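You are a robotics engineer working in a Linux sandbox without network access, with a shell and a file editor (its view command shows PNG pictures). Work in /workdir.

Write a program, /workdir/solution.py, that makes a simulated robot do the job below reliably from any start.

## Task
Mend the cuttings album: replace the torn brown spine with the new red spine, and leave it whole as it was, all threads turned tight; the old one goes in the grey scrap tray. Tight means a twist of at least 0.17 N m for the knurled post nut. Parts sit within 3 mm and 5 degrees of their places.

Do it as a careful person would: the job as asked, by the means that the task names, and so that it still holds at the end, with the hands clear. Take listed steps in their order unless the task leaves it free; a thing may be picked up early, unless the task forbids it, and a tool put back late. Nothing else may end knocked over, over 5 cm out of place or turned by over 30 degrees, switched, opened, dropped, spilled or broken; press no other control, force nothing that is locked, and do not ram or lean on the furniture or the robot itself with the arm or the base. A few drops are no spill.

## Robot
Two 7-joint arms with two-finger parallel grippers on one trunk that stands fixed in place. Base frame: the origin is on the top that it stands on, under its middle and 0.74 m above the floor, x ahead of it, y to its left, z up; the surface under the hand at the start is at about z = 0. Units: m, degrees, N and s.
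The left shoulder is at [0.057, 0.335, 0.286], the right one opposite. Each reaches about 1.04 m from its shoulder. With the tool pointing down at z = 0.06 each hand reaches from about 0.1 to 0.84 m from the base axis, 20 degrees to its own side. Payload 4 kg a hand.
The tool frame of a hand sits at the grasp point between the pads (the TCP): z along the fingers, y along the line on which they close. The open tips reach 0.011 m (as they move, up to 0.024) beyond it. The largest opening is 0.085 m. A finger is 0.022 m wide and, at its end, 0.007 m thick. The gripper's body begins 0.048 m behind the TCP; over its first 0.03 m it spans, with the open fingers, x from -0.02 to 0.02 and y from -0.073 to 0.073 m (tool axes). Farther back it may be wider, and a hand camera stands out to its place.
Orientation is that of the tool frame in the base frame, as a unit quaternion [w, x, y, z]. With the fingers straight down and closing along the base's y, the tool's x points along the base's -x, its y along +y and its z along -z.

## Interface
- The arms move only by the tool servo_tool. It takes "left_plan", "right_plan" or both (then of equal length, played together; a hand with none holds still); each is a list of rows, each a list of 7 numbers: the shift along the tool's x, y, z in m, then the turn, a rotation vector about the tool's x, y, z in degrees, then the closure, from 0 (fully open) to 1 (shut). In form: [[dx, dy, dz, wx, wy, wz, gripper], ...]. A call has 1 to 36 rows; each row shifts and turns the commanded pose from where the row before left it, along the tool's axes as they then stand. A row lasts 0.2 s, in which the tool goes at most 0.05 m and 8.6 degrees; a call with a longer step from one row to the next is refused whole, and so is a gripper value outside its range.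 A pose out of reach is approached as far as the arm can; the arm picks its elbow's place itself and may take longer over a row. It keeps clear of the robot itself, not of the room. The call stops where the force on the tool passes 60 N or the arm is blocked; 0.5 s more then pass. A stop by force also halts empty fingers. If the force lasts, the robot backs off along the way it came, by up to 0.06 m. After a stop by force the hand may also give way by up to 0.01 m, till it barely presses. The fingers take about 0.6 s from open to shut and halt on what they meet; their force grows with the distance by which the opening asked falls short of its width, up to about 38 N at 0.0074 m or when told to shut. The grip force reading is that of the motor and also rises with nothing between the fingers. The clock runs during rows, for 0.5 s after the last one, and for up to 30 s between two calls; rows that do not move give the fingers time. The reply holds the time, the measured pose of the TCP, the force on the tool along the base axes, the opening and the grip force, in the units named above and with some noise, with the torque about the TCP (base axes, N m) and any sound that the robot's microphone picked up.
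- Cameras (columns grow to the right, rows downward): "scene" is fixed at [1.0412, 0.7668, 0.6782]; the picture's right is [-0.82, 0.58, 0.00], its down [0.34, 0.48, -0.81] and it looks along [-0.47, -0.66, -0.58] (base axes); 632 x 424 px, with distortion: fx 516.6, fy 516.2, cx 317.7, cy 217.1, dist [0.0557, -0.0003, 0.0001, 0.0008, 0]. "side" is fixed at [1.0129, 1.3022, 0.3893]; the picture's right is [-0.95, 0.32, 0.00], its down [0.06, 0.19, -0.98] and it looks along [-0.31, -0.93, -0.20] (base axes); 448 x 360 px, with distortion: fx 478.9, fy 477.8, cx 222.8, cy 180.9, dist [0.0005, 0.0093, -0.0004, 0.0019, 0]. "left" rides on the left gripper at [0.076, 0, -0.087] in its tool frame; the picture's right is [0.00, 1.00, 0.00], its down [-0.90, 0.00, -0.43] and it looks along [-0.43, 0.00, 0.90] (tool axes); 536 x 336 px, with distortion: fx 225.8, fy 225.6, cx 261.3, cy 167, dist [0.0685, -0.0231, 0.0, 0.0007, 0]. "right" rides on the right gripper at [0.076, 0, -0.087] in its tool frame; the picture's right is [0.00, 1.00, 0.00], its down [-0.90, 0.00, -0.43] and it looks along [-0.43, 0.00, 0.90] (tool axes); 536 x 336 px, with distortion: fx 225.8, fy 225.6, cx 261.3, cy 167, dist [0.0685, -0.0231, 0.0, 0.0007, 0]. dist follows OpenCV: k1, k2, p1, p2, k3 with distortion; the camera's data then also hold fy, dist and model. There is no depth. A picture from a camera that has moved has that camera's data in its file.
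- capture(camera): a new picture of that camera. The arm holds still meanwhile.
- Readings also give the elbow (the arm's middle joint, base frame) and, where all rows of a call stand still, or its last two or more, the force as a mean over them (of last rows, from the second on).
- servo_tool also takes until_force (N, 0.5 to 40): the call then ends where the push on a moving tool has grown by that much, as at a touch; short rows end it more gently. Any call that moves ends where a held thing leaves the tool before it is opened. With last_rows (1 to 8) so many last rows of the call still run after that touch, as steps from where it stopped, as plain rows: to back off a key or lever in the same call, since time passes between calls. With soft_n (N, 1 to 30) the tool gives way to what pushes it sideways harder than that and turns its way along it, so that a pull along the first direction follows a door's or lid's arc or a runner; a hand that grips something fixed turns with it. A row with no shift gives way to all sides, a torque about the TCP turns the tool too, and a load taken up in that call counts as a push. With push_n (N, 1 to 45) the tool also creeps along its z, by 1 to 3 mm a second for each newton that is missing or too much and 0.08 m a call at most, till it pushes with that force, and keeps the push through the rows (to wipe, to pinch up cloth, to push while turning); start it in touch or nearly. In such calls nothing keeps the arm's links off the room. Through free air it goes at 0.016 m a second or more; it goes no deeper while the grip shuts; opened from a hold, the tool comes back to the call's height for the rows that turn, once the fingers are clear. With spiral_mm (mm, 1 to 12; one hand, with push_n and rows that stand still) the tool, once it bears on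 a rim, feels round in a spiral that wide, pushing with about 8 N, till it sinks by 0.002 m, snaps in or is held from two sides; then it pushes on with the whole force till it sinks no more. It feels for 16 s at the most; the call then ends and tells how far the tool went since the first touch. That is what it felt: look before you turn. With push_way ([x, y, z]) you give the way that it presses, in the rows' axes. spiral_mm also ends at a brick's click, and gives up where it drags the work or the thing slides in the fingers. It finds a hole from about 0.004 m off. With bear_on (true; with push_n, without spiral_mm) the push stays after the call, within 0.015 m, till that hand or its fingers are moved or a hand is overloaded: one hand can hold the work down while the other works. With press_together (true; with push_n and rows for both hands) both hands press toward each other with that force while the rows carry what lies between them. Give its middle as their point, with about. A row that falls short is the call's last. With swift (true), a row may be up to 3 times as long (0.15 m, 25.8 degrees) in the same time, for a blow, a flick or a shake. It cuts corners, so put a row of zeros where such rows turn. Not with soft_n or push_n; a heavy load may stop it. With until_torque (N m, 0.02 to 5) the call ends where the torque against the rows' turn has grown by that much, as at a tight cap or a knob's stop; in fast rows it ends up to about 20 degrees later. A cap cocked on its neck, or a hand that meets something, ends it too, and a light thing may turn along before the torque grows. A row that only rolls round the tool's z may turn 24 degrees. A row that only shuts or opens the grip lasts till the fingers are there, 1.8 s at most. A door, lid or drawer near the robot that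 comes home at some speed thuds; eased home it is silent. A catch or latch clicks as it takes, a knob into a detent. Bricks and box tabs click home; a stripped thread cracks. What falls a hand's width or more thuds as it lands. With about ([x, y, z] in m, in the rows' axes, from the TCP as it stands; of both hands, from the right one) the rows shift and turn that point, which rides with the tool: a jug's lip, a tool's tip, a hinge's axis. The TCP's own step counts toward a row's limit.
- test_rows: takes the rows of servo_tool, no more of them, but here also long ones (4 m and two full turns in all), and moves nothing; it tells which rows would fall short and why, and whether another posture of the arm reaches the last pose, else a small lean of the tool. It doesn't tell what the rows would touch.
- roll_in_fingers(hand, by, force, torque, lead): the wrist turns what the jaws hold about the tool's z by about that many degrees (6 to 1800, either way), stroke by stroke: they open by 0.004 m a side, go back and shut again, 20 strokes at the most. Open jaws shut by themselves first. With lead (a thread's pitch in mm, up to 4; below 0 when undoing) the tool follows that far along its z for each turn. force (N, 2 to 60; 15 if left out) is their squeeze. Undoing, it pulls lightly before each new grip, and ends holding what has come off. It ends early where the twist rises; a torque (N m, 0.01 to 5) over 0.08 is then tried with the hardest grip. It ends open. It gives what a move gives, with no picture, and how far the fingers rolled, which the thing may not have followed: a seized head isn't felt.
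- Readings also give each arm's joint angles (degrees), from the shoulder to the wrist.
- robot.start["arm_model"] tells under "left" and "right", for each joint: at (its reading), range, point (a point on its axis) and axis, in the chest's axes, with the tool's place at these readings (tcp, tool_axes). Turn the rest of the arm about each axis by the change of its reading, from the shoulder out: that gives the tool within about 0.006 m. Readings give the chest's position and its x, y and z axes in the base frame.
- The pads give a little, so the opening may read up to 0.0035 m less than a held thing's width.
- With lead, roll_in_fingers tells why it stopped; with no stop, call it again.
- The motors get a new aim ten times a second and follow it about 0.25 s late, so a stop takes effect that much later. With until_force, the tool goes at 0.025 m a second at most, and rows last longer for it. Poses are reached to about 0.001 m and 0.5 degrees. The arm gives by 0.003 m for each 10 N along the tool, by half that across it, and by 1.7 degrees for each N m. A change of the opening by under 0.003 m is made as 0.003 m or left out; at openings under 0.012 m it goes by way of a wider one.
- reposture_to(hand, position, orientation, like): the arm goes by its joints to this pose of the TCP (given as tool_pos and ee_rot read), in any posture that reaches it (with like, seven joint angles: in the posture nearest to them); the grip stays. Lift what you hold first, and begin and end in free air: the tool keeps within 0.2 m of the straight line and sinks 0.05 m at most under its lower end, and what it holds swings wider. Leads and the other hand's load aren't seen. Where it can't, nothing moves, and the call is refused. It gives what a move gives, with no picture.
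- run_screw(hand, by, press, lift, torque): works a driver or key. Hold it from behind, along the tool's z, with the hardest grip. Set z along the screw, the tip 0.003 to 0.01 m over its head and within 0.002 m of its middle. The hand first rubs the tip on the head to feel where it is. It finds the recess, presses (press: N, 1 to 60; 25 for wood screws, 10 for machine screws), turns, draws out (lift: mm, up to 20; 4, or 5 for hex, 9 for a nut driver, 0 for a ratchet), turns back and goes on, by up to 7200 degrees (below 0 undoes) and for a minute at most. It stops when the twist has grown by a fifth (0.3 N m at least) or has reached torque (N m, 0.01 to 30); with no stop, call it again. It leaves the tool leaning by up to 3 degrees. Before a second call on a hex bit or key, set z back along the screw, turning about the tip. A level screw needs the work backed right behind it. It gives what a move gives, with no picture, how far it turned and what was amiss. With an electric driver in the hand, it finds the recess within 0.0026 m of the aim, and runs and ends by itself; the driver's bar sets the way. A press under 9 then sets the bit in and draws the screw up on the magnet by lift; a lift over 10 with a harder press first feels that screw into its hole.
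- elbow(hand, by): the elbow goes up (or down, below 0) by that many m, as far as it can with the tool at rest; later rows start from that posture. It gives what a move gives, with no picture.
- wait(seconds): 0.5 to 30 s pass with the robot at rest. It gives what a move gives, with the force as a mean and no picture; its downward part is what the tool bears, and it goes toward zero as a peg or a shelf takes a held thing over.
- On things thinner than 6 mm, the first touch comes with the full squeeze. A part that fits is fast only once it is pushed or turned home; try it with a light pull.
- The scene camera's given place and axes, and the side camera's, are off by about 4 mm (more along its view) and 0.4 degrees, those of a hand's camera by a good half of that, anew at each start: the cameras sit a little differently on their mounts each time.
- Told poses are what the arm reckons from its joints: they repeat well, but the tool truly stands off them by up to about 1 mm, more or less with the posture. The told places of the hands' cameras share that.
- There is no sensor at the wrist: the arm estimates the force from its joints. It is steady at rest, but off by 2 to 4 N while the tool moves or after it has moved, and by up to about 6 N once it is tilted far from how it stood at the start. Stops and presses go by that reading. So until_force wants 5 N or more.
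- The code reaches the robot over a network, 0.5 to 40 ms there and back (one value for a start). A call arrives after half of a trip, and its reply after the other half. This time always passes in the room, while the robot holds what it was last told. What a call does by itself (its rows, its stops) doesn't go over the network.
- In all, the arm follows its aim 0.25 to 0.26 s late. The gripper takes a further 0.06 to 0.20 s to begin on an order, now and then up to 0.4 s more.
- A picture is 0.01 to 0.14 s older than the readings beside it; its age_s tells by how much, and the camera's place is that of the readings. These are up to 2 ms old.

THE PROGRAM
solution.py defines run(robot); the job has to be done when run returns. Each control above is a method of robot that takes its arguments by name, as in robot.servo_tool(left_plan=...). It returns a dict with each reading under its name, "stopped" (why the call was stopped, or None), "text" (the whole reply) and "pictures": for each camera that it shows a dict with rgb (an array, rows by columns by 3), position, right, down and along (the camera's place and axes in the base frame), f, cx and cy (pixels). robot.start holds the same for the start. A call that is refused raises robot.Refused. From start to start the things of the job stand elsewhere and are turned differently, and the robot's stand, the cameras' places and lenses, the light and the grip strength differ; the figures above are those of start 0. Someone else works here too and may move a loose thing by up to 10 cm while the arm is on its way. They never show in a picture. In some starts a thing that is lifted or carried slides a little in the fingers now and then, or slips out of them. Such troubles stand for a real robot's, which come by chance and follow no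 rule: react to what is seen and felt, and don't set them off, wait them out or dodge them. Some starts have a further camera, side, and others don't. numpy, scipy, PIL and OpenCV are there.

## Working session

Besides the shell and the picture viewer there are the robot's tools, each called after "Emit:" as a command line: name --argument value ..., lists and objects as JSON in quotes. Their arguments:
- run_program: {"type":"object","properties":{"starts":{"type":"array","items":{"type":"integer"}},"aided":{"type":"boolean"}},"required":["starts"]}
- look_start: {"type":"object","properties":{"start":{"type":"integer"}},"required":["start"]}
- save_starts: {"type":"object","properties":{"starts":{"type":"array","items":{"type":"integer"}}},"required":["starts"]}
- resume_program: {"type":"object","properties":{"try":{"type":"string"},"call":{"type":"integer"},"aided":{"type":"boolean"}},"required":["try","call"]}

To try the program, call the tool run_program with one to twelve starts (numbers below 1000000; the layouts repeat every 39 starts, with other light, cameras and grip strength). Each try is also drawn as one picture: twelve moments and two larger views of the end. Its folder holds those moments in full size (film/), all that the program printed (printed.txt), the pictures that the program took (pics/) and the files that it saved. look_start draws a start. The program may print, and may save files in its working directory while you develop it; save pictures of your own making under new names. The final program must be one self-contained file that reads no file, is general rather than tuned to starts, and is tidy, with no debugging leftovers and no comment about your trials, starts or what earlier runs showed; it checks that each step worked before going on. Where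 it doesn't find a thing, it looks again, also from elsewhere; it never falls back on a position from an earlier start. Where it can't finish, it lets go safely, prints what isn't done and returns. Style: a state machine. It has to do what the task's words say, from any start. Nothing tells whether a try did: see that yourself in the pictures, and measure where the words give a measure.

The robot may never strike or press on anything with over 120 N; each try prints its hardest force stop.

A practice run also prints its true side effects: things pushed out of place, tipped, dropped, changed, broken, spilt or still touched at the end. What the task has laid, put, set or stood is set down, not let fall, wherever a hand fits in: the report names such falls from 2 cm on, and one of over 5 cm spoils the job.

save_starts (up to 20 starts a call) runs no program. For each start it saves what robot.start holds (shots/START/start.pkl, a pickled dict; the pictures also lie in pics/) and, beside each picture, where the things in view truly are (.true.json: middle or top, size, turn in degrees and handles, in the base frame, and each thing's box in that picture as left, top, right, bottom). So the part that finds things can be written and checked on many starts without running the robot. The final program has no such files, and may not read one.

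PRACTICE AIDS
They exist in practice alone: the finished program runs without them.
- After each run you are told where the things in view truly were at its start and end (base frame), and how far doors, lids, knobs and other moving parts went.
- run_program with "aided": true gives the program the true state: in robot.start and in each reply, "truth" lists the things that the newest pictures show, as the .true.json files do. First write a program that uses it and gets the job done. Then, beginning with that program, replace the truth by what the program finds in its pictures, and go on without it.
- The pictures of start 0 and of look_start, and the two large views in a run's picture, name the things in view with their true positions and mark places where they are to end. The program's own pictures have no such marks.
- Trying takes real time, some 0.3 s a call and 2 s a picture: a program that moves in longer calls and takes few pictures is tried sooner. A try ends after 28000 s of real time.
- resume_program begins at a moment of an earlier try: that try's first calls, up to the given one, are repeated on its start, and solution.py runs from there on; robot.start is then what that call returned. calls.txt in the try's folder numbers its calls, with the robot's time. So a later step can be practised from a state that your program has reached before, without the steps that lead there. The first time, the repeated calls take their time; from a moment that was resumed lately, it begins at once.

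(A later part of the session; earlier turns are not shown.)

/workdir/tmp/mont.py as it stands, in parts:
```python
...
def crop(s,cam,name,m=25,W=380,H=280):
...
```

View /workdir/tmp/a.png

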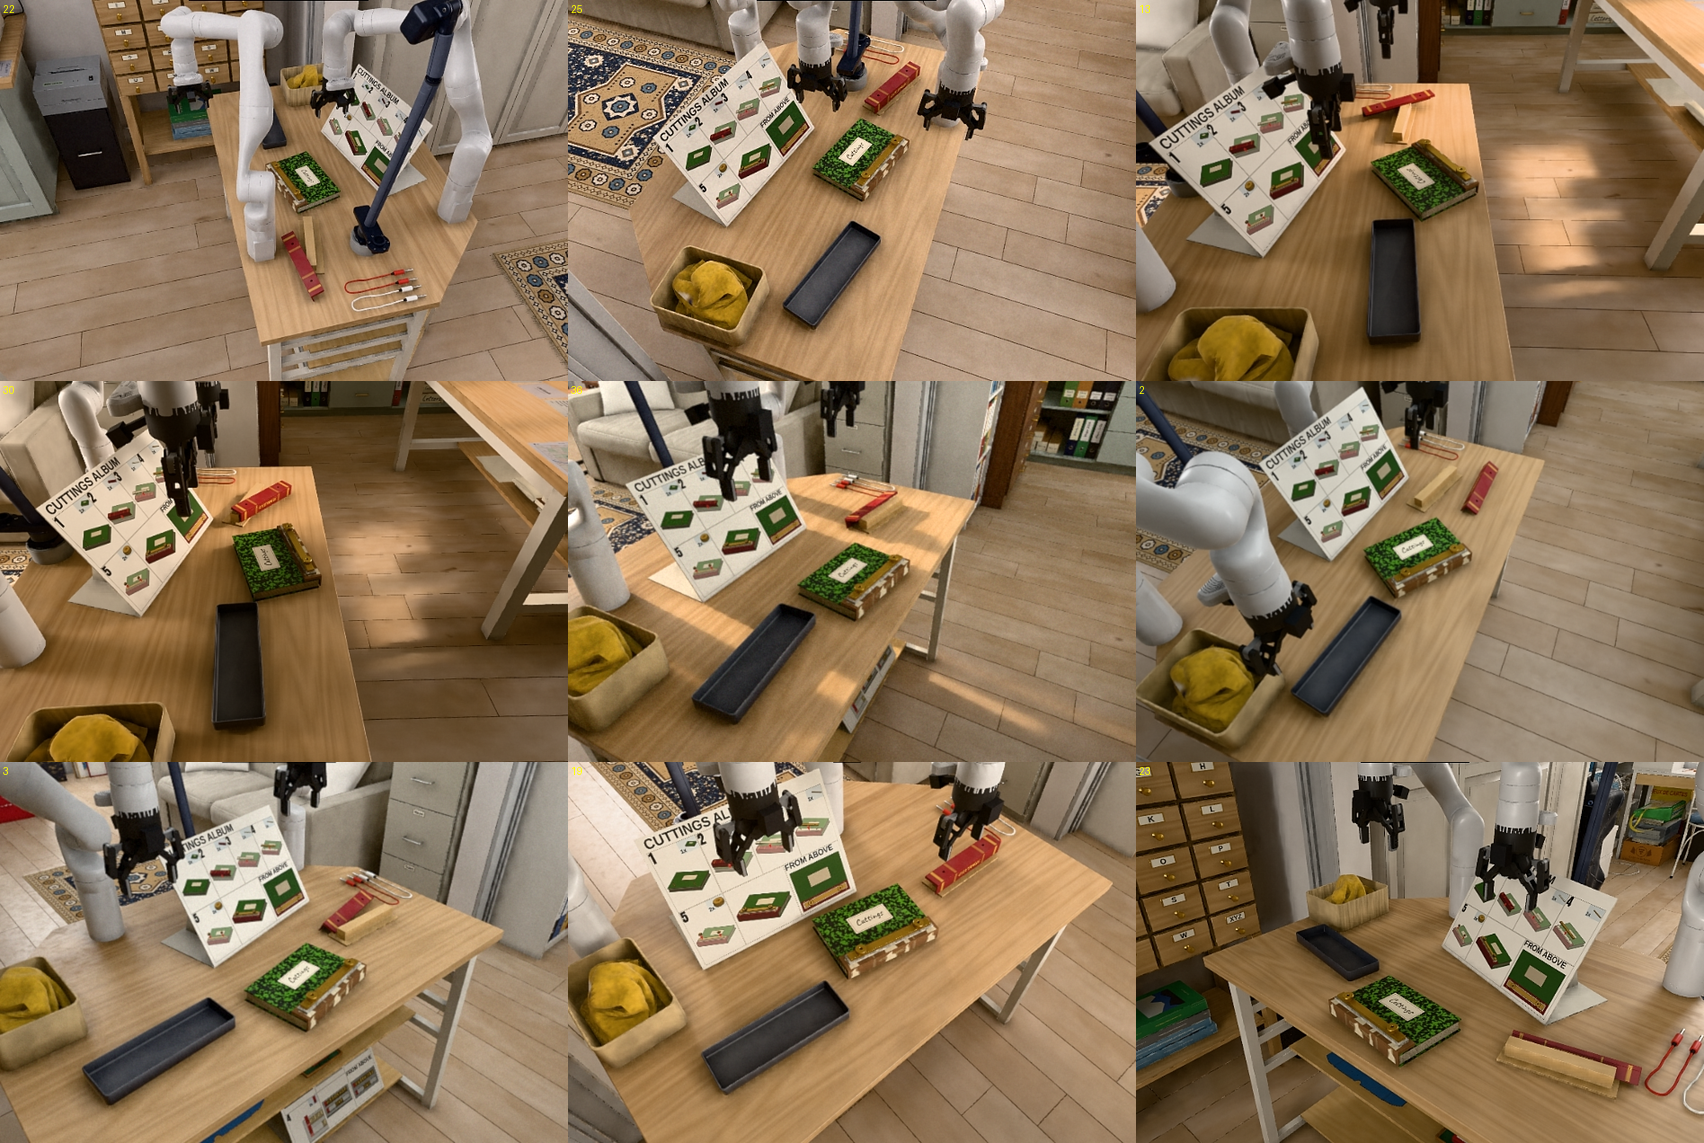

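View /workdir/tmp/b.png

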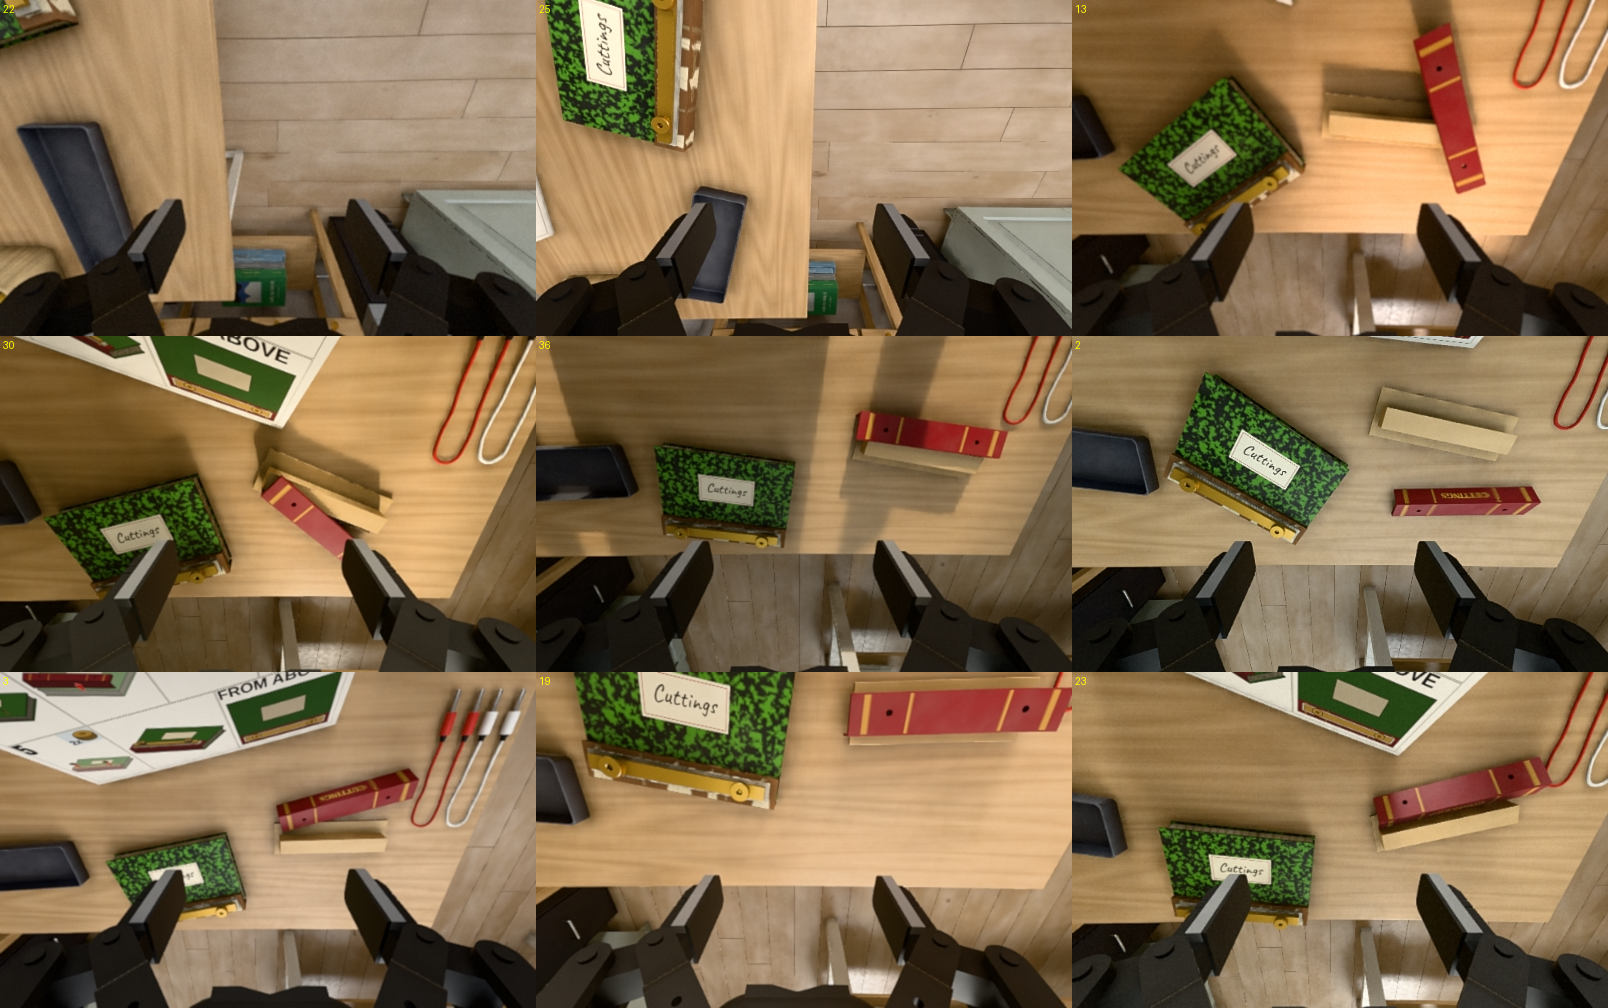

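```bash
cd /workdir; mkdir -p dev; cat > dev/base.py <<'E'
import numpy as np, time, pickle
from scipy.spatial.transform import Rotation as Rot
def rz(d): return Rot.from_euler('z',d,degrees=True).as_matrix()
def rx(d): return Rot.from_euler('x',d,degrees=True).as_matrix()
def ry(d): return Rot.from_euler('y',d,degrees=True).as_matrix()
DOWN=np.diag([-1.,1,-1])
def down(yaw): return rz(yaw)@DOWN   # yaw: heading of -tool x
class Rig:
    def __init__(s,robot):
        s.r=robot; s.last=robot.start; s.g={'left':0.,'right':0.}; s.log=[]
    def pose(s,h):
        q=s.last[h+'_ee_rot']
        return np.array(s.last[h+'_tool_pos']),Rot.from_quat([q[1],q[2],q[3],q[0]]).as_matrix()
    def rows(s,h,p,R,g,step=0.04,turn=7):
        p0,R0=s.pose(h); w=Rot.from_matrix(R0.T@R).as_rotvec(degrees=True)
        n=int(max(1,np.ceil(np.linalg.norm(p-p0)/step),np.ceil(np.linalg.norm(w)/turn)))
        out=[]
        for i in range(n):
            Ri=R0@Rot.from_rotvec(w*i/n,degrees=True).as_matrix()
            out.append([*map(float,Ri.T@(p-p0)/n),*map(float,w/n),float(g)])
        return out
    def move(s,h,p=None,R=None,g=None,step=0.04,turn=7,hold=0,**kw):
        p0,R0=s.pose(h)
        p=p0 if p is None else np.array(p,float); R=R0 if R is None else R
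        if g is not None: s.g[h]=g
        rows=s.rows(h,p,R,s.g[h],step,turn)+[[0,0,0,0,0,0,float(s.g[h])]]*hold
        for i in range(0,len(rows),36):
            s.last=s.r.servo_tool(**{h+'_plan':rows[i:i+36]},**kw)
            if s.last['stopped']: break
        p1,R1=s.pose(h)
        print(h,'err',np.round((p1-p)*1e3,2),np.round(Rot.from_matrix(R1@R.T).as_rotvec(degrees=True),2),'F',s.last[h+'_contact_force'],'w',s.last[h+'_grip_width'],s.last[h+'_grasp_force'],'stop',s.last['stopped'],'t',s.last['clock'],'J',s.last[h+'_joint angles'])
        return s.last
    def grip(s,h,w):
        s.g[h]=float(np.clip(1-w/0.085,0,1))
        s.last=s.r.servo_tool(**{h+'_plan':[[0,0,0,0,0,0,s.g[h]]]})
        print(h,'grip',w,s.last[h+'_grip_width'],s.last[h+'_grasp_force'],s.last[h+'_contact_force'],s.last['clock'])
    def snap(s,c,tag=''):
        r=s.r.capture(camera=c)
        p=dict(r['pictures'][c]); p['tag']=tag; p['cam']=c; p['read']={k:v for k,v in r.items() if k!='pictures'}
        s.log.append(p); return p
    def save(s,n='log.pkl'): pickle.dump(s.log,open(n,'wb'))
def things(r,name): return [t for t in r['truth'] if t['name']==name and 'centre' in t]
E
cat > dev/e1.py <<'E'
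def run(robot):
    g=Rig(robot)
    print(type(robot.start['truth']), robot.start['truth'] if not isinstance(robot.start['truth'],list) else robot.start['truth'][:3])
    print([m for m in dir(robot) if not m.startswith('_')])
    bar=things(robot.start,'brass clamp bar')[0]; c=np.array(bar['centre']); yaw=bar['yaw']
    a=rz(yaw)@[1,0,0]; u=rz(yaw)@[0,1,0]
    t0=time.time()
    r=g.move('left',c+[-0.05,0,0.15],down(yaw-90)); print(time.time()-t0); print(r['text']); print(r.keys(), r['pictures'].keys())
    p=g.snap('left'); print(p['read'].keys()); print(p['read']['text'])
    g.move('left',c+[0,0,0.06],down(yaw-90)); g.snap('left')
    g.move('left',c+a*0.075+[0,0,0.04],down(yaw-90)); g.snap('left')
    g.move('left',c+[0,0,0.06],down(yaw-180)); g.snap('left')
    g.move('left',c+[0,0,0.035],down(yaw-180)); g.snap('left')
    g.move('left',c+[0,0,0.15],down(yaw-90))
    s=things(robot.start,'new red spine')[0]; sc=np.array(s['centre'])
    g.move('left',sc+[0,0,0.12],down(s['yaw']-90)); g.snap('left')
    g.move('left',sc+[0,0,0.08],down(s['yaw']-180)); g.snap('left')
    P=np.array([0.38,0.3,0.06])
    g.move('left',P+[0,0,0.08],down(0))
    for w in (0.085,0.07,0.055,0.044,0.033,0.025,0.015,0.0):
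        g.move('left',[P[0],P[1],0.035],down(0)); g.grip('left',w)
        r=g.move('left',[P[0],P[1],0.005],down(0),step=0.002,until_force=6)
        print('TOUCH',w,r['left_grip_width'],r['left_tool_pos'],r['left_contact_force'])
        if w==0.085: print(r['text'])
        g.snap('left') if w in (0.044,0.025,0.0) else None
    g.move('left',[P[0],P[1],0.15],down(0))
    g.save()
E
cat dev/base.py dev/e1.py > solution.py
```

```text
(no output)
```

Emit:
run_program --starts '[1]' --aided true

```text
start 1: the program ran to its end; ended at 54 s after 44 calls; force stops 0; side effects: none; picture: runs/003_start1/film.png
truly, at the start (base frame, m): green album block middle [0.544, 0.01, 0.03], turned 127.0 degrees; new red spine middle [0.515, 0.344, 0.026], turned 105.0 degrees; packing strip middle [0.597, 0.05, 0.043], turned 127.0 degrees; brass clamp bar middle [0.597, 0.05, 0.05], turned 127.0 degrees; knurled post nut middle [0.642, -0.01, 0.059], turned 127.0 degrees; knurled post nut middle [0.552, 0.11, 0.059], turned 127.0 degrees; torn brown spine middle [0.598, 0.051, 0.023], turned 127.0 degrees; grey scrap tray top [0.501, -0.317, 0.004], turned 81.0 degrees; grey scrap tray middle [0.501, -0.317, 0.015], turned 81.0 degrees; album leaflet middle [0.215, 0.032, 0.133], turned 87.0 degrees; spine rest middle [0.514, 0.344, 0.018], turned 105.0 degrees; small yellow t-shirt middle [0.302, -0.503, 0.043], its own corners (two of the hem, then the upper outer ends) [[0.365, -0.515, 0.007], [0.286, -0.527, 0.007], [0.279, -0.435, 0.026], [0.357, -0.56, 0.006]], the middle of its top edge [0.211, -0.449, 0.006], 15% lying open; small linen hamper middle [0.305, -0.502, 0.045], turned 90.0 degrees
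truly, at the end (base frame, m): green album block middle [0.544, 0.01, 0.03], turned 127.0 degrees; new red spine middle [0.515, 0.344, 0.026], turned 105.0 degrees; packing strip middle [0.597, 0.05, 0.043], turned 127.0 degrees; brass clamp bar middle [0.597, 0.05, 0.05], turned 127.0 degrees; knurled post nut middle [0.642, -0.01, 0.059], turned 127.0 degrees; knurled post nut middle [0.552, 0.11, 0.059], turned 127.0 degrees; torn brown spine middle [0.598, 0.051, 0.023], turned 127.0 degrees; grey scrap tray top [0.501, -0.317, 0.004], turned 81.0 degrees; spine rest middle [0.514, 0.344, 0.018], turned 105.0 degrees; red patch lead middle [0.394, 0.5, 0.003]; red patch plug middle [0.281, 0.483, 0.007], turned 90.0 degrees; grey scrap tray middle [0.501, -0.317, 0.015], turned 81.0 degrees; red patch plug middle [0.281, 0.517, 0.007], turned 90.0 degrees; white patch plug middle [0.281, 0.544, 0.007], turned 90.0 degrees; white patch lead middle [0.394, 0.56, 0.003]; album leaflet middle [0.215, 0.032, 0.133], turned 87.0 degrees
s on the row's line, as far along as the tool got t 37.7 J [-41.7, 78.2, -87.0, 128.8, 82.8, 80.1, 93.8]
TOUCH 0.044 0.0444 [0.3798, 0.3005, 0.0223] [-0.1, 1.8, 0.8]
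left err [ 1.1 -0.8 -0.5] [-0.11  0.34  0.  ] F [0.1, 0.9, -2.1] w 0.0444 0.0 stop None t 38.4 J [-41.6, 76.7, -88.4, 127.6, 79.9, 80.6, 95.1]
left grip 0.033 0.0332 0.0 [0.1, 0.9, -2.2] 39.3
left err [ 0.  -0.2 18.4] [-0.11  0.34  0.  ] F [0.0, 0.9, 0.5] w 0.0332 0.1 stop stopped in row 8 (left hand): the force on the tool changed by as much as was asked; the commanded pose now lies on the row's line, as far along as the tool got t 41.4 J [-41.5, 77.7, -86.8, 128.1, 81.8, 79.9, 94.5]
TOUCH 0.033 0.0332 [0.38, 0.2998, 0.0234] [0.0, 0.9, 0.5]
left err [-0.2  0.1  0.1] [ 0.34 -0.11  0.  ] F [-1.4, 1.0, -0.1] w 0.0332 0.0 stop None t 42.1 J [-41.6, 76.1, -88.1, 128.2, 80.2, 80.2, 94.5]
left grip 0.025 0.0253 0.0 [-1.4, 1.0, -0.1] 43.0
left err [-0.1 -0.3 19.1] [0.23 0.   0.  ] F [-2.5, 1.2, 2.5] w 0.0253 0.1 stop stopped in row 8 (left hand): the force on the tool changed by as much as was asked; the commanded pose now lies on the row's line, as far along as the tool got t 45.1 J [-41.2, 77.1, -86.5, 128.5, 82.0, 79.5, 93.9]
TOUCH 0.025 0.0253 [0.3799, 0.2997, 0.0241] [-2.5, 1.2, 2.5]
left err [-0.1 -0.3  0. ] [-0.11 -0.34  0.  ] F [-1.3, 0.4, 1.0] w 0.0253 0.1 stop None t 45.8 J [-41.9, 75.9, -87.9, 128.5, 80.5, 79.5, 94.5]
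left grip 0.015 0.0152 0.1 [-1.4, 0.3, 1.0] 46.9
left err [ 0.1  0.1 19.6] [-0.11 -0.34  0.  ] F [-1.3, 1.4, 1.8] w 0.0152 0.2 stop stopped in row 7 (left hand): the force on the tool changed by as much as was asked; the commanded pose now lies on the row's line, as far along as the tool got t 48.9 J [-41.7, 76.9, -86.4, 128.8, 82.2, 78.9, 94.0]
TOUCH 0.015 0.0152 [0.3801, 0.3001, 0.0246] [-1.3, 1.4, 1.8]
left err [-0.1 -0.2  0.2] [-0.11  0.34  0.  ] F [-1.3, 2.0, 0.0] w 0.0152 0.2 stop None t 49.6 J [-41.8, 75.6, -87.6, 127.8, 79.6, 79.4, 95.3]
left grip 0.0 0.0 31.3 [-1.3, 1.9, 0.0] 50.5
left err [ 0.2 -0.1 19.3] [-0.11  0.34  0.  ] F [-0.3, 0.6, 2.2] w 0.0 32.1 stop stopped in row 8 (left hand): the force on the tool changed by as much as was asked; the commanded pose now lies on the row's line, as far along as the tool got t 52.6 J [-41.5, 76.7, -86.0, 128.1, 81.5, 78.7, 94.7]
TOUCH 0.0 0.0 [0.3802, 0.2999, 0.0243] [-0.3, 0.6, 2.2]
left err [-0.5 -0.3  0.2] [ 0.23 -0.46 -0.11] F [0.2, 1.6, 0.7] w 0.0 31.6 stop None t 53.9 J [-45.5, 63.8, -101.8, 121.4, 62.1, 85.8, 102.4]
```

```bash
cd /workdir; ls runs/003_start1 runs/003_start1/pics | head -70; sed -n 2,45p runs/003_start1/printed.txt | cut -c1-400; grep TOUCH runs/003_start1/printed.txt; head -8 runs/003_start1/calls.txt | cut -c1-200
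```

```text
runs/003_start1:
calls.txt
film
film.png
log.pkl
pics
printed.txt
solution.py

runs/003_start1/pics:
000_left.json
000_left.png
000_right.json
000_right.png
000_scene.json
000_scene.png
000_side.json
000_side.png
002_left.json
002_left.png
004_left.json
004_left.png
006_left.json
006_left.png
009_left.json
009_left.png
011_left.json
011_left.png
015_left.json
015_left.png
017_left.json
017_left.png
035_left.json
035_left.png
043_left.json
043_left.png
052_left.json
052_left.png
['Refused', 'start']
left err [-0.1 -0.7 -0.5] [ 0.07  0.15 -0.02] F [-0.2, 1.6, -0.9] w 0.0851 0.1 stop None t 1.8 J [16.8, 41.9, -25.8, 69.2, 17.6, 72.8, 101.0]
1.334479808807373
clock: 1.8
left_tool_pos: [0.5469, 0.0493, 0.1995]
left_ee_rot: [-0.001, -0.317, 0.948, 0.001]
left_contact_force: [-0.2, 1.6, -0.9]
left_torque: [-0.22, -0.02, -0.14]
left_grip_width: 0.0851
left_grasp_force: 0.1
left_joint angles: [16.8, 41.9, -25.8, 69.2, 17.6, 72.8, 101.0]
left_elbow: [0.3289, 0.255, 0.601]
right_tool_pos: [0.4968, -0.2209, 0.2547]
right_ee_rot: [0.0, -0.002, 1.0, 0.0]
right_contact_force: [0.0, -0.1, 0.1]
right_torque: [0.03, 0.01, 0.02]
right_grip_width: 0.0851
right_grasp_force: 0.0
right_joint angles: [-18.5, 30.6, -51.5, 87.8, 24.5, 73.6, 144.0]
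right_elbow: [0.256, -0.4039, 0.651]
left joints allow a turn about the tool's z of: [90.0, -320.0]
chest position: [-0.0, 0.0, 0.2857]
chest axes: [[1.0, 0.0, 0.0], [0.0, 1.0, 0.0], [0.0, 0.0, 1.0]]
dict_keys(['stopped', 'text', 'clock', 'left_tool_pos', 'left_ee_rot', 'left_contact_force', 'left_torque', 'left_grip_width', 'left_grasp_force', 'left_joint angles', 'left_elbow', 'right_tool_pos', 'right_ee_rot', 'right_contact_force', 'right_torque', 'right_grip_width', 'right_grasp_force', 'right_joint angles', 'right_elbow', "left joints allow a turn about the tool's z of", 'chest position',
dict_keys(['stopped', 'text', 'taken', 'truth'])
taken
left err [0.5 0.2 0.9] [-0.18  0.18 -0.17] F [-1.7, 2.1, 2.1] w 0.0851 0.1 stop None t 2.9 J [16.4, 52.6, -23.9, 64.8, 20.3, 66.6, 103.3]
left err [-1.36  0.1   0.2 ] [ 0.04 -0.47  0.34] F [-1.1, 1.2, 2.0] w 0.0851 0.0 stop None t 3.9 J [10.5, 45.9, -24.0, 84.1, 21.4, 54.2, 102.1]
left err [1.1 0.2 0.1] [-0.05  0.15 -0.08] F [-0.2, 0.4, -1.5] w 0.0851 0.0 stop None t 7.1 J [3.7, 64.5, -62.5, 63.8, 54.3, 79.5, 175.5]
left err [-0.4  0.5 -0.7] [-0.    0.26  0.02] F [-1.4, 0.5, 0.0] w 0.0851 0.1 stop None t 8.0 J [3.6, 66.0, -61.2, 65.6, 55.2, 76.7, 174.3]
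left err [-0.7 -0.3  0.5] [ 0.15 -0.07  0.09] F [0.5, 2.0, -0.1] w 0.0851 0.1 stop None t 11.1 J [9.2, 53.0, -47.9, 56.7, 36.8, 83.4, 95.0]
left err [ 0.6  0.8 -0.8] [-0.21 -0.14 -0.3 ] F [-1.1, 1.9, 0.3] w 0.0851 0.1 stop None t 13.2 J [-37.4, 44.4, -59.5, 97.4, 42.1, 63.3, 130.3]
left err [-1.4 -0.7  7.3] [ 0.05  0.25 16.33] F [-2.7, 0.4, 0.0] w 0.0851 0.1 stop None t 16.7 J [-36.1, 92.5, -117.3, 99.4, 87.7, 117.5, 175.4]
left err [-0.1  0.1 -1.2] [ 0.46 -0.34  0.  ] F [-1.3, 1.6, 0.5] w 0.0851 0.1 stop None t 19.0 J [-44.3, 67.1, -102.5, 122.3, 64.6, 88.0, 99.9]
left err [-0.8 -0.7 -0.5] [-0.34  0.    0.  ] F [-1.1, 0.7, 0.1] w 0.0851 0.0 stop None t 20.1 J [-41.8, 78.3, -90.0, 128.2, 80.7, 82.6, 94.2]
left grip 0.085 0.0851 0.1 [-0.9, 0.8, 0.2] 20.9
left err [-0.7 -0.8  6.1] [0.   0.34 0.  ] F [-1.1, 0.8, 2.1] w 0.0851 0.0 stop stopped in row 16 (left hand): the force on the tool changed by as much as was asked; the commanded pose now lies on the row's line, as far along as the tool got t 24.5 J [-41.0, 80.4, -86.4, 128.6, 84.4, 81.3, 93.2]
TOUCH 0.085 0.0851 [0.3793, 0.2992, 0.0111] [-1.1, 0.8, 2.1]
clock: 24.5
left_tool_pos: [0.3793, 0.2992, 0.0111]
left_ee_rot: [-0.003, 0.0, 1.0, 0.0]
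left_contact_force: [-1.1, 0.8, 2.1]
left_torque: [-0.03, -0.14, 0.08]
left_grip_width: 0.0851
TOUCH 0.085 0.0851 [0.3793, 0.2992, 0.0111] [-1.1, 0.8, 2.1]
TOUCH 0.07 0.0704 [0.3806, 0.2998, 0.0165] [-0.2, 0.7, 0.7]
TOUCH 0.055 0.0552 [0.3794, 0.3001, 0.0203] [-1.0, 1.2, 0.4]
TOUCH 0.044 0.0444 [0.3798, 0.3005, 0.0223] [-0.1, 1.8, 0.8]
TOUCH 0.033 0.0332 [0.38, 0.2998, 0.0234] [0.0, 0.9, 0.5]
TOUCH 0.025 0.0253 [0.3799, 0.2997, 0.0241] [-2.5, 1.2, 2.5]
TOUCH 0.015 0.0152 [0.3801, 0.3001, 0.0246] [-1.3, 1.4, 1.8]
TOUCH 0.0 0.0 [0.3802, 0.2999, 0.0243] [-0.3, 0.6, 2.2]
1 1.8 s servo_tool
2 1.8 s capture
3 2.9 s servo_tool
4 2.9 s capture
5 3.9 s servo_tool
6 3.9 s capture
7 7.1 s servo_tool
8 7.1 s capture
```

```bash
cd /workdir; cat > tmp/grid.py <<'E'
import sys
from PIL import Image, ImageDraw
def grid(files,out,cols=2,k=1.5,box=None):
    ims=[Image.open(f).convert('RGB') for f in files]
    if box: ims=[i.crop(box) for i in ims]
    W,H=ims[0].size; W=int(W*k);H=int(H*k)
    M=Image.new('RGB',(W*cols,H*((len(ims)+cols-1)//cols)))
    for i,(f,im) in enumerate(zip(files,ims)):
        im=im.resize((W,H),Image.LANCZOS); ImageDraw.Draw(im).text((3,3),f.split('/')[-1],fill='yellow')
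        M.paste(im,((i%cols)*W,(i//cols)*H))
    M.save(out)
if __name__=='__main__':
    a=sys.argv
    grid(a[4:],a[1],int(a[2]),float(a[3]))
E
cd runs/003_start1/pics; python3 /workdir/tmp/grid.py /workdir/tmp/a.png 2 1.6 004_left.png 006_left.png 009_left.png 011_left.png 015_left.png 017_left.png; cd ..; grep -n "7.3\]" printed.txt | head -2; python3 -c "
import pickle
l=pickle.load(open('log.pkl','rb'))
print(l[0].keys()); print(l[0]['read']['truth'][:2])"
```

```text
34:left err [-1.4 -0.7  7.3] [ 0.05  0.25 16.33] F [-2.7, 0.4, 0.0] w 0.0851 0.1 stop None t 16.7 J [-36.1, 92.5, -117.3, 99.4, 87.7, 117.5, 175.4]
71:left err [-0.2  0.5 17.3] [-0.23 -0.34  0.  ] F [-0.1, 1.8, 0.8] w 0.0444 0.2 stop stopped in row 8 (left hand): the force on the tool changed by as much as was asked; the commanded pose now lies on the row's line, as far along as the tool got t 37.7 J [-41.7, 78.2, -87.0, 128.8, 82.8, 80.1, 93.8]
dict_keys(['position', 'right', 'down', 'along', 'f', 'cx', 'cy', 'fy', 'dist', 'model', 'age_s', 'rgb', 'tag', 'cam', 'read'])
[{'name': 'green album block', 'centre': [0.544, 0.01, 0.03], 'size': [0.24, 0.17, 0.06], 'yaw': 127.0, 'tilt': 0, 'foot_top_z': [0.0, 0.06]}, {'name': 'new red spine', 'centre': [0.515, 0.344, 0.026], 'size': [0.24, 0.044, 0.034], 'yaw': 105.0, 'tilt': 0, 'foot_top_z': [0.009, 0.043]}]
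```

View /workdir/tmp/a.png

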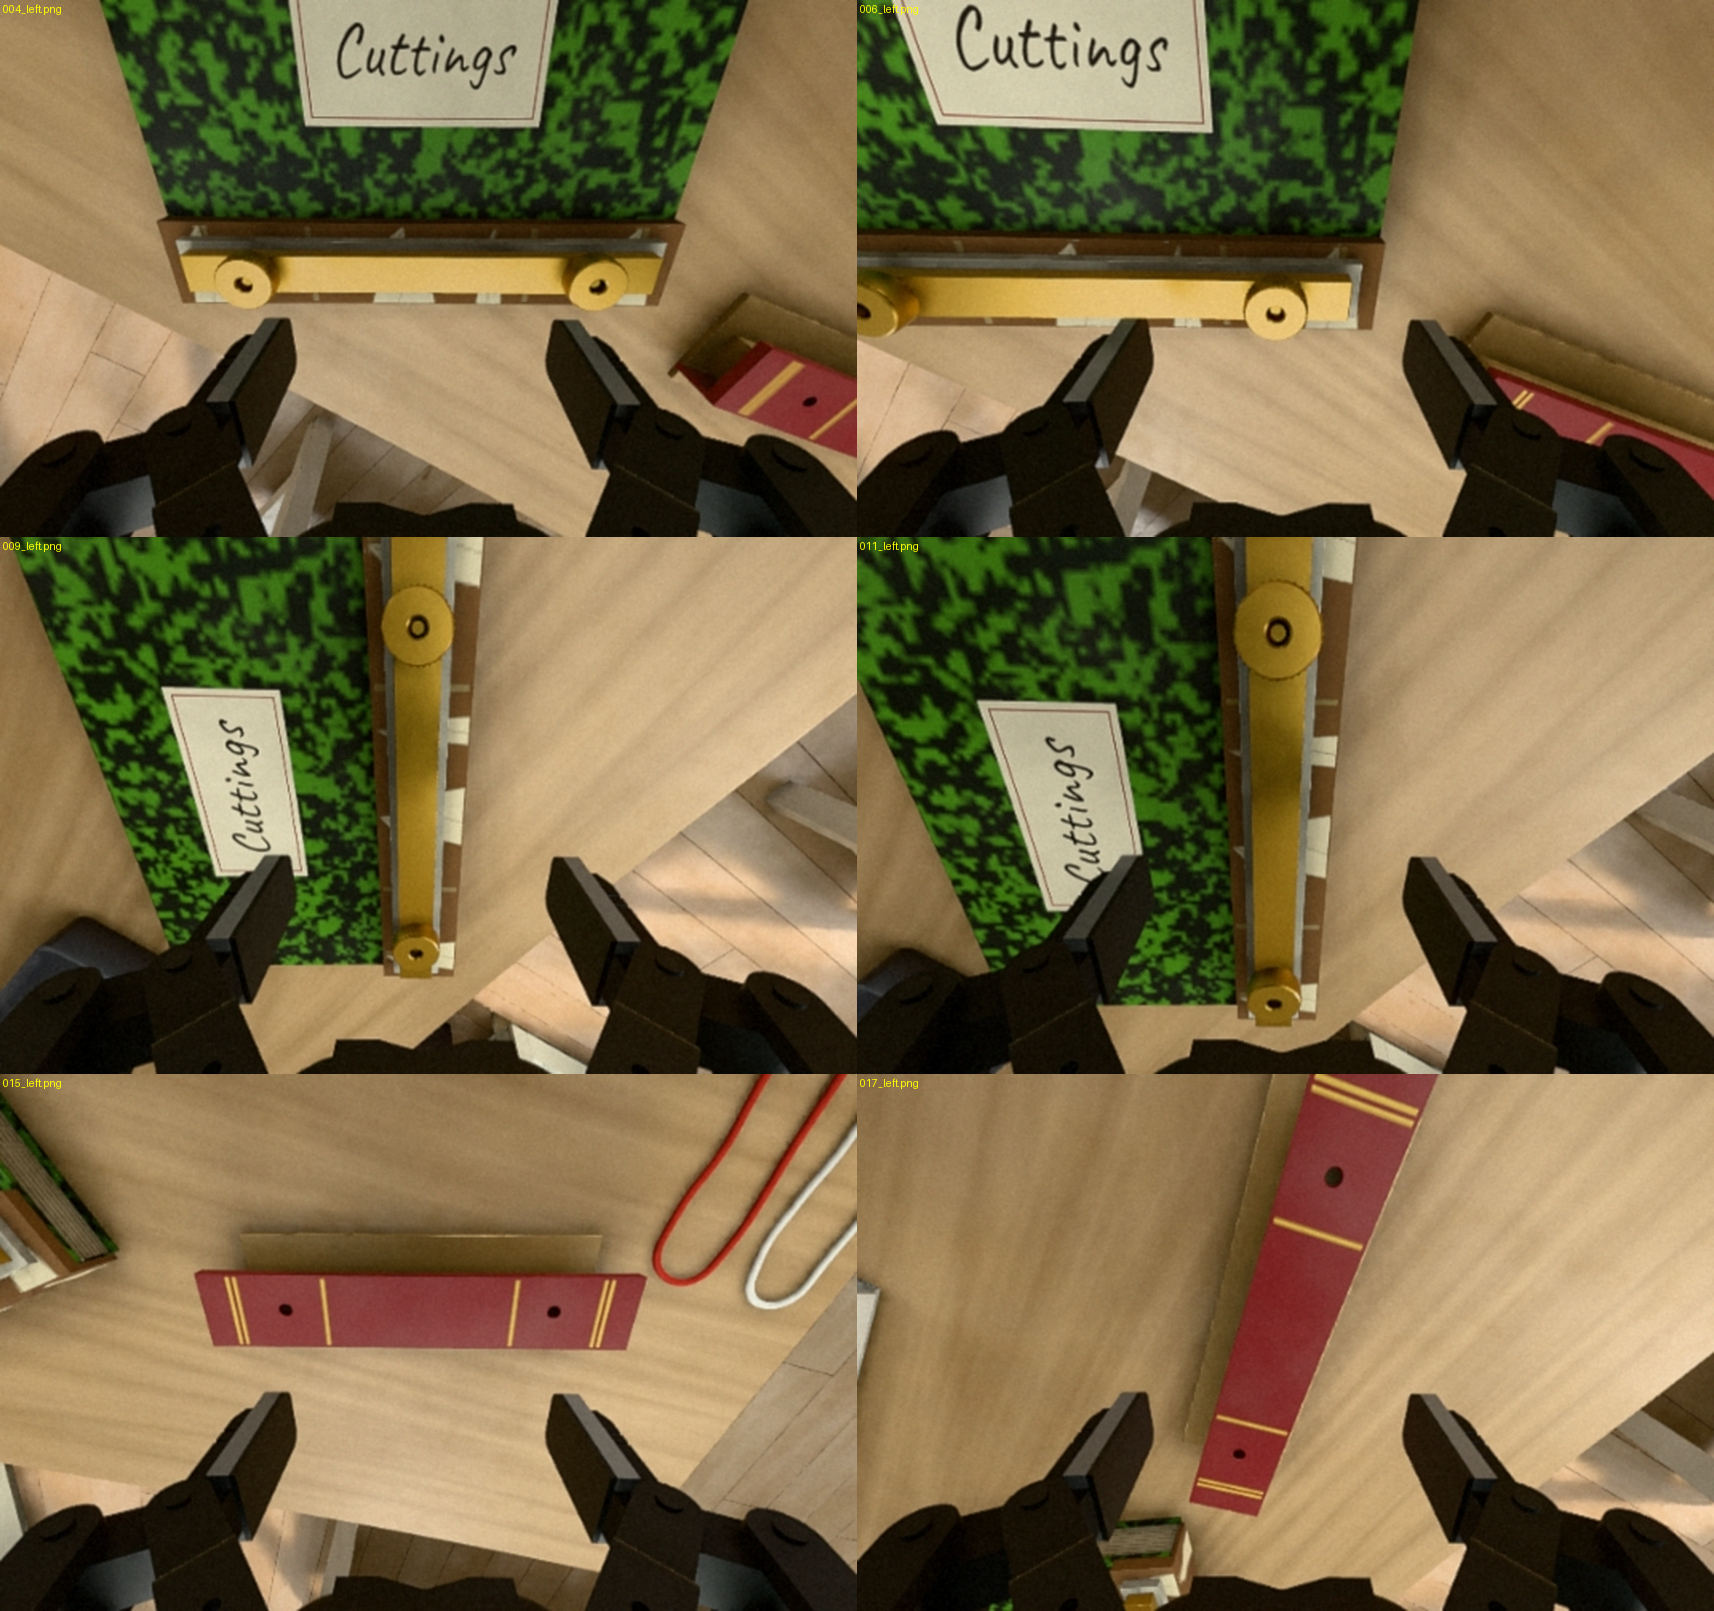

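```bash
cd /workdir; cat > dev/base.py <<'E'
import numpy as np, time, pickle
from scipy.spatial.transform import Rotation as Rot
def rz(d): return Rot.from_euler('z',d,degrees=True).as_matrix()
def rx(d): return Rot.from_euler('x',d,degrees=True).as_matrix()
def ry(d): return Rot.from_euler('y',d,degrees=True).as_matrix()
DOWN=np.diag([-1.,1,-1]); Z=np.array([0,0,1.])
def down(yaw): return rz(yaw)@DOWN   # yaw: heading of -tool x
def tip(w): return float(np.interp(w,[0,.015,.025,.033,.044,.055,.07,.085],[.0243,.0245,.0241,.0234,.0222,.0203,.0165,.0111]))
class Rig:
    def __init__(s,robot):
        s.r=robot; s.last=robot.start; s.g={h:float(np.clip(1-robot.start[h+'_grip_width']/0.085,0,1)) for h in('left','right')}; s.log=[]
        s.cmd={h:s.pose(h) for h in('left','right')}
    def pose(s,h):
        q=s.last[h+'_ee_rot']
        return np.array(s.last[h+'_tool_pos']),Rot.from_quat([q[1],q[2],q[3],q[0]]).as_matrix()
    def sync(s,h): s.cmd[h]=s.pose(h)
    def rows(s,h,p,R,g,step=0.04,turn=7):
        p0,R0=s.cmd[h]; w=Rot.from_matrix(R0.T@R).as_rotvec(degrees=True)
        n=int(max(1,np.ceil(np.linalg.norm(p-p0)/step),np.ceil(np.linalg.norm(w)/turn)))
        out=[]
        for i in range(n):
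            Ri=R0@Rot.from_rotvec(w*i/n,degrees=True).as_matrix()
            out.append([*map(float,Ri.T@(p-p0)/n),*map(float,w/n),float(g)])
        return out
    def show(s,h,tag,p=None,R=None):
        p1,R1=s.pose(h); L=s.last
        e=('err',np.round((p1-p)*1e3,1),np.round(Rot.from_matrix(R1@R.T).as_rotvec(degrees=True),2)) if p is not None else ('at',p1)
        print(tag,h[0],*e,'F',L[h+'_contact_force'],'T',L[h+'_torque'],'w',L[h+'_grip_width'],L[h+'_grasp_force'],'t',L['clock'],'J',np.round(L[h+'_joint angles']).astype(int),(L['stopped'] or '')[:90])
    def move(s,h,p=None,R=None,g=None,step=0.04,turn=7,hold=0,tag='mv',**kw):
        p0,R0=s.cmd[h]
        p=p0 if p is None else np.array(p,float); R=R0 if R is None else R
        if g is not None: s.g[h]=g
        rows=s.rows(h,p,R,s.g[h],step,turn)+[[0,0,0,0,0,0,float(s.g[h])]]*hold
        s.cmd[h]=(p,R)
        for i in range(0,len(rows),36):
            s.last=s.r.servo_tool(**{h+'_plan':rows[i:i+36]},**kw)
            if s.last['stopped']: s.sync(h); break
        s.show(h,tag,p,R)
        return s.last
    def exact(s,h,p,R,n=3,**kw):
        p=np.array(p,float); s.move(h,p,R,**kw)
        for i in range(n):
            p1,R1=s.pose(h)
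            if np.linalg.norm(p-p1)<0.0003 and Rot.from_matrix(R@R1.T).magnitude()<0.003: break
            pc,Rc=s.cmd[h]; s.move(h,pc+p-p1,R@R1.T@Rc,tag='  fix'); s.cmd[h]=(p,R) if False else s.cmd[h]; s.show(h,'   ->',p,R)
    def grip(s,h,w):
        s.g[h]=float(np.clip(1-w/0.085,0,1))
        s.last=s.r.servo_tool(**{h+'_plan':[[0,0,0,0,0,0,s.g[h]]]})
        s.show(h,'grip %.3f'%w)
    def snap(s,c,tag=''):
        r=s.r.capture(camera=c)
        p=dict(r['pictures'][c]); p['tag']=tag; p['cam']=c; p['read']={k:v for k,v in s.last.items() if k not in('pictures',)}; p['truth']=r.get('truth')
        s.log.append(p); return p
    def save(s,n='log.pkl'): pickle.dump(s.log,open(n,'wb'))
def things(r,name): return [t for t in r['truth'] if t['name']==name and 'centre' in t]
def extra(r): return [l for l in r['text'].split('\n') if not l.startswith(('left_','right_','chest','clock'))]
E
cat > dev/e2.py <<'E'
def run(robot):
    g=Rig(robot); h='left'
    bar=things(robot.start,'brass clamp bar')[0]; c=np.array(bar['centre']); yaw=bar['yaw']; c[2]=0
    a=rz(yaw)@[1,0,0]; u=rz(yaw)@[0,1,0]
    R=down(yaw)
    g.move(h,c+Z*0.2,down(yaw-90)); 
    g.move(h,c+Z*0.12,R)
    for k in range(3): g.move(h,tag='hold')
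    g.exact(h,c+Z*0.10+a*0.02,R,n=4)
    g.exact(h,c+Z*0.10+u*0.02,R,n=4)
    g.grip(h,0.04)
    for sgn in (1,-1):
        n=c+a*0.075*sgn
        g.move(h,n+Z*0.11,R); g.exact(h,n+Z*(0.0552+tip(0.025)),R); g.snap(h,'nut')
        r=g.last=robot.roll_in_fingers(hand=h,by=-1800,force=20,lead=-0.8); print(extra(r)); g.show(h,'rolled'); g.snap(h,'rolled')
        for k in range(3):
            if 'come off' in r['text'] or 'came off' in r['text'] or r['stopped']: break
            r=g.last=robot.roll_in_fingers(hand=h,by=-1800,force=20,lead=-0.8); print(extra(r)); g.show(h,'rolled'); g.snap(h,'rolled')
        print([k for k in r.keys() if not k.startswith(('left_','right_'))])
        g.sync(h); g.g[h]=1-0.018/0.085
        g.move(h,g.pose(h)[0]+Z*0.02,step=0.01); g.snap(h,'lifted')
        q=n+u*0.13
        g.move(h,q+Z*0.11,R); g.move(h,q+Z*0.065,R); g.move(h,q+Z*0.05,R,step=0.002,until_force=6)
        g.grip(h,0.04); g.move(h,q+Z*0.11,R); g.snap(h,'parked')
    g.save()
E
cat dev/base.py dev/e2.py > solution.py
```

```text
(no output)
```

Emit:
run_program --starts '[6]' --aided true

```text
start 6: the program ran to its end; ended at 227 s after 52 calls; force stops 0; side effects: ca leaflet is still touched; picture: runs/004_start6/film.png
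truly, at the start (base frame, m): green album block middle [0.429, 0.124, 0.03], turned 91.0 degrees; new red spine middle [0.519, 0.417, 0.026], turned 91.0 degrees; packing strip middle [0.495, 0.125, 0.043], turned 91.0 degrees; brass clamp bar middle [0.495, 0.125, 0.05], turned 91.0 degrees; knurled post nut middle [0.496, 0.05, 0.059], turned 91.0 degrees; knurled post nut middle [0.494, 0.2, 0.059], turned 91.0 degrees; torn brown spine middle [0.497, 0.125, 0.023], turned 91.0 degrees; grey scrap tray top [0.538, -0.222, 0.004], turned 99.0 degrees; grey scrap tray middle [0.538, -0.222, 0.015], turned 99.0 degrees; album leaflet middle [0.197, 0.027, 0.133], turned 98.0 degrees; spine rest middle [0.517, 0.417, 0.018], turned 91.0 degrees; small yellow t-shirt middle [0.302, -0.403, 0.043], its own corners (two of the hem, then the upper outer ends) [[0.364, -0.415, 0.007], [0.285, -0.428, 0.007], [0.278, -0.335, 0.026], [0.357, -0.46, 0.006]], the middle of its top edge [0.211, -0.349, 0.006], 15% lying open; small linen hamper middle [0.305, -0.402, 0.045], turned 90.0 degrees
truly, at the end (base frame, m): green album block middle [0.429, 0.124, 0.03], turned 91.0 degrees; new red spine middle [0.519, 0.417, 0.026], turned 91.0 degrees; packing strip middle [0.495, 0.125, 0.043], turned 91.0 degrees; brass clamp bar middle [0.495, 0.125, 0.05], turned 91.0 degrees; knurled post nut middle [0.496, 0.05, 0.059], turned 91.0 degrees; knurled post nut middle [0.424, 0.2, 0.037], turned 37.0 degrees; torn brown spine middle [0.497, 0.125, 0.023], turned 91.0 degrees; grey scrap tray top [0.538, -0.222, 0.004], turned 99.0 degrees; spine rest middle [0.517, 0.417, 0.018], turned 91.0 degrees; album leaflet middle [0.18, 0.029, 0.133], turned 102.0 degrees; grey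 scrap tray middle [0.538, -0.222, 0.015], turned 99.0 degrees; birch parts tray middle [0.46, 0.24, -0.259], turned 90.0 degrees; small yellow t-shirt middle [0.302, -0.403, 0.043], its own corners (two of the hem, then the upper outer ends) [[0.364, -0.415, 0.007], [0.285, -0.428, 0.007], [0.278, -0.335, 0.026], [0.357, -0.46, 0.006]], the middle of its top edge [0.211, -0.349, 0.006], 15% lying open; walnut parts tray middle [0.43, -0.005, -0.259], turned 90.0 degrees; small linen hamper middle [0.305, -0.402, 0.045], turned 90.0 degrees; red patch lead middle [0.394, 0.599, 0.003]
17 -176] 
mv l err [-73.  144.9  15.7] [  0.33   0.33 -39.97] F [-1.5, -1.4, 0.3] T [0.22, -0.43, 0.25] w 0.0406 0.0 t 216.3 J [  63   92  120  116  -78  117 -175] 
  fix l err [-145.9  289.5   31.9] [  0.6    0.55 -79.94] F [-1.5, -1.3, 0.4] T [0.22, -0.43, 0.25] w 0.0406 0.0 t 217.1 J [  63   92  120  116  -77  117 -175] 
   -> l err [-72.9 144.6  16.2] [  0.25   0.25 -39.97] F [-1.5, -1.3, 0.4] T [0.22, -0.43, 0.25] w 0.0406 0.0 t 217.1 J [  63   92  120  116  -77  117 -175] 
  fix l err [-221.7  434.    48.2] [   1.06    0.28 -119.5 ] F [-1.7, -1.6, 0.0] T [0.32, -0.38, 0.17] w 0.0406 0.0 t 217.8 J [  64   92  120  117  -77  117 -175] 
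   -> l err [-75.8 144.5  16.3] [  0.08  -0.25 -39.56] F [-1.7, -1.6, 0.0] T [0.32, -0.38, 0.17] w 0.0406 0.0 t 217.8 J [  64   92  120  117  -77  117 -175] 
  fix l err [-308.   580.9   63.5] [ 2.7000e-01 -2.0000e-02 -1.5701e+02] F [-0.8, -1.5, 1.4] T [0.31, -0.3, 0.28] w 0.0406 0.1 t 218.5 J [  64   92  120  119  -76  117 -175] 
   -> l err [-86.3 146.9  15.3] [ -0.41  -0.09 -37.51] F [-0.8, -1.5, 1.4] T [0.31, -0.3, 0.28] w 0.0406 0.1 t 218.5 J [  64   92  120  119  -76  117 -175] 
['fingers rolled: 0.0', 'strokes: 0', 'stopped: the jaws are shut, and hold nothing']
rolled l at [0.41   0.1969 0.0945] F [-0.7, -1.3, 1.5] T [0.29, -0.29, 0.27] w 0.0 22.2 t 220.9 J [  64   92  120  119  -76  117 -175] the jaws are shut, and hold nothing
['stopped', 'text', 'clock', 'chest position', 'chest axes', 'fingers rolled', 'strokes', 'truth', 'pictures']
mv l err [-0.3  0.1  0.9] [-0.  -0.  -0.1] F [-1.9, -1.4, -0.3] T [0.35, -0.5, 0.14] w 0.0179 0.1 t 222.1 J [  64   89  122  118  -73  118 -175] 
mv l err [ 42.9 148.4   5. ] [ -0.41  -0.09 -37.51] F [-1.5, -1.4, -0.2] T [0.38, -0.48, 0.14] w 0.0179 0.0 t 222.9 J [  64   89  122  118  -73  118 -175] 
mv l err [ 41.  148.4   5.1] [ -0.49  -0.5  -37.51] F [-1.1, 0.7, 1.2] T [0.03, -0.35, 0.19] w 0.0179 0.1 t 224.0 J [  64   95  119  121  -80  117 -176] 
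mv l err [ 41.3 148.8  16. ] [ -0.49  -0.66 -37.51] F [-1.2, 0.5, 1.2] T [0.05, -0.63, 0.3] w 0.0179 0.0 t 225.4 J [  64   96  118  121  -80  117 -176] stopped in row 4 (left hand): the force on the tool changed by as much as was asked; the c
grip 0.040 l at [0.4076 0.1965 0.0659] F [-1.4, 0.4, 1.0] T [0.05, -0.65, 0.3] w 0.0402 0.1 t 226.5 J [  64   96  118  121  -80  117 -176] 
mv l err [ 39.8 148.6 -42.9] [ -0.49  -0.66 -37.51] F [-0.7, -0.2, 0.8] T [0.16, -0.58, 0.27] w 0.0402 0.0 t 227.2 J [  64   95  118  122  -80  117 -175]
```

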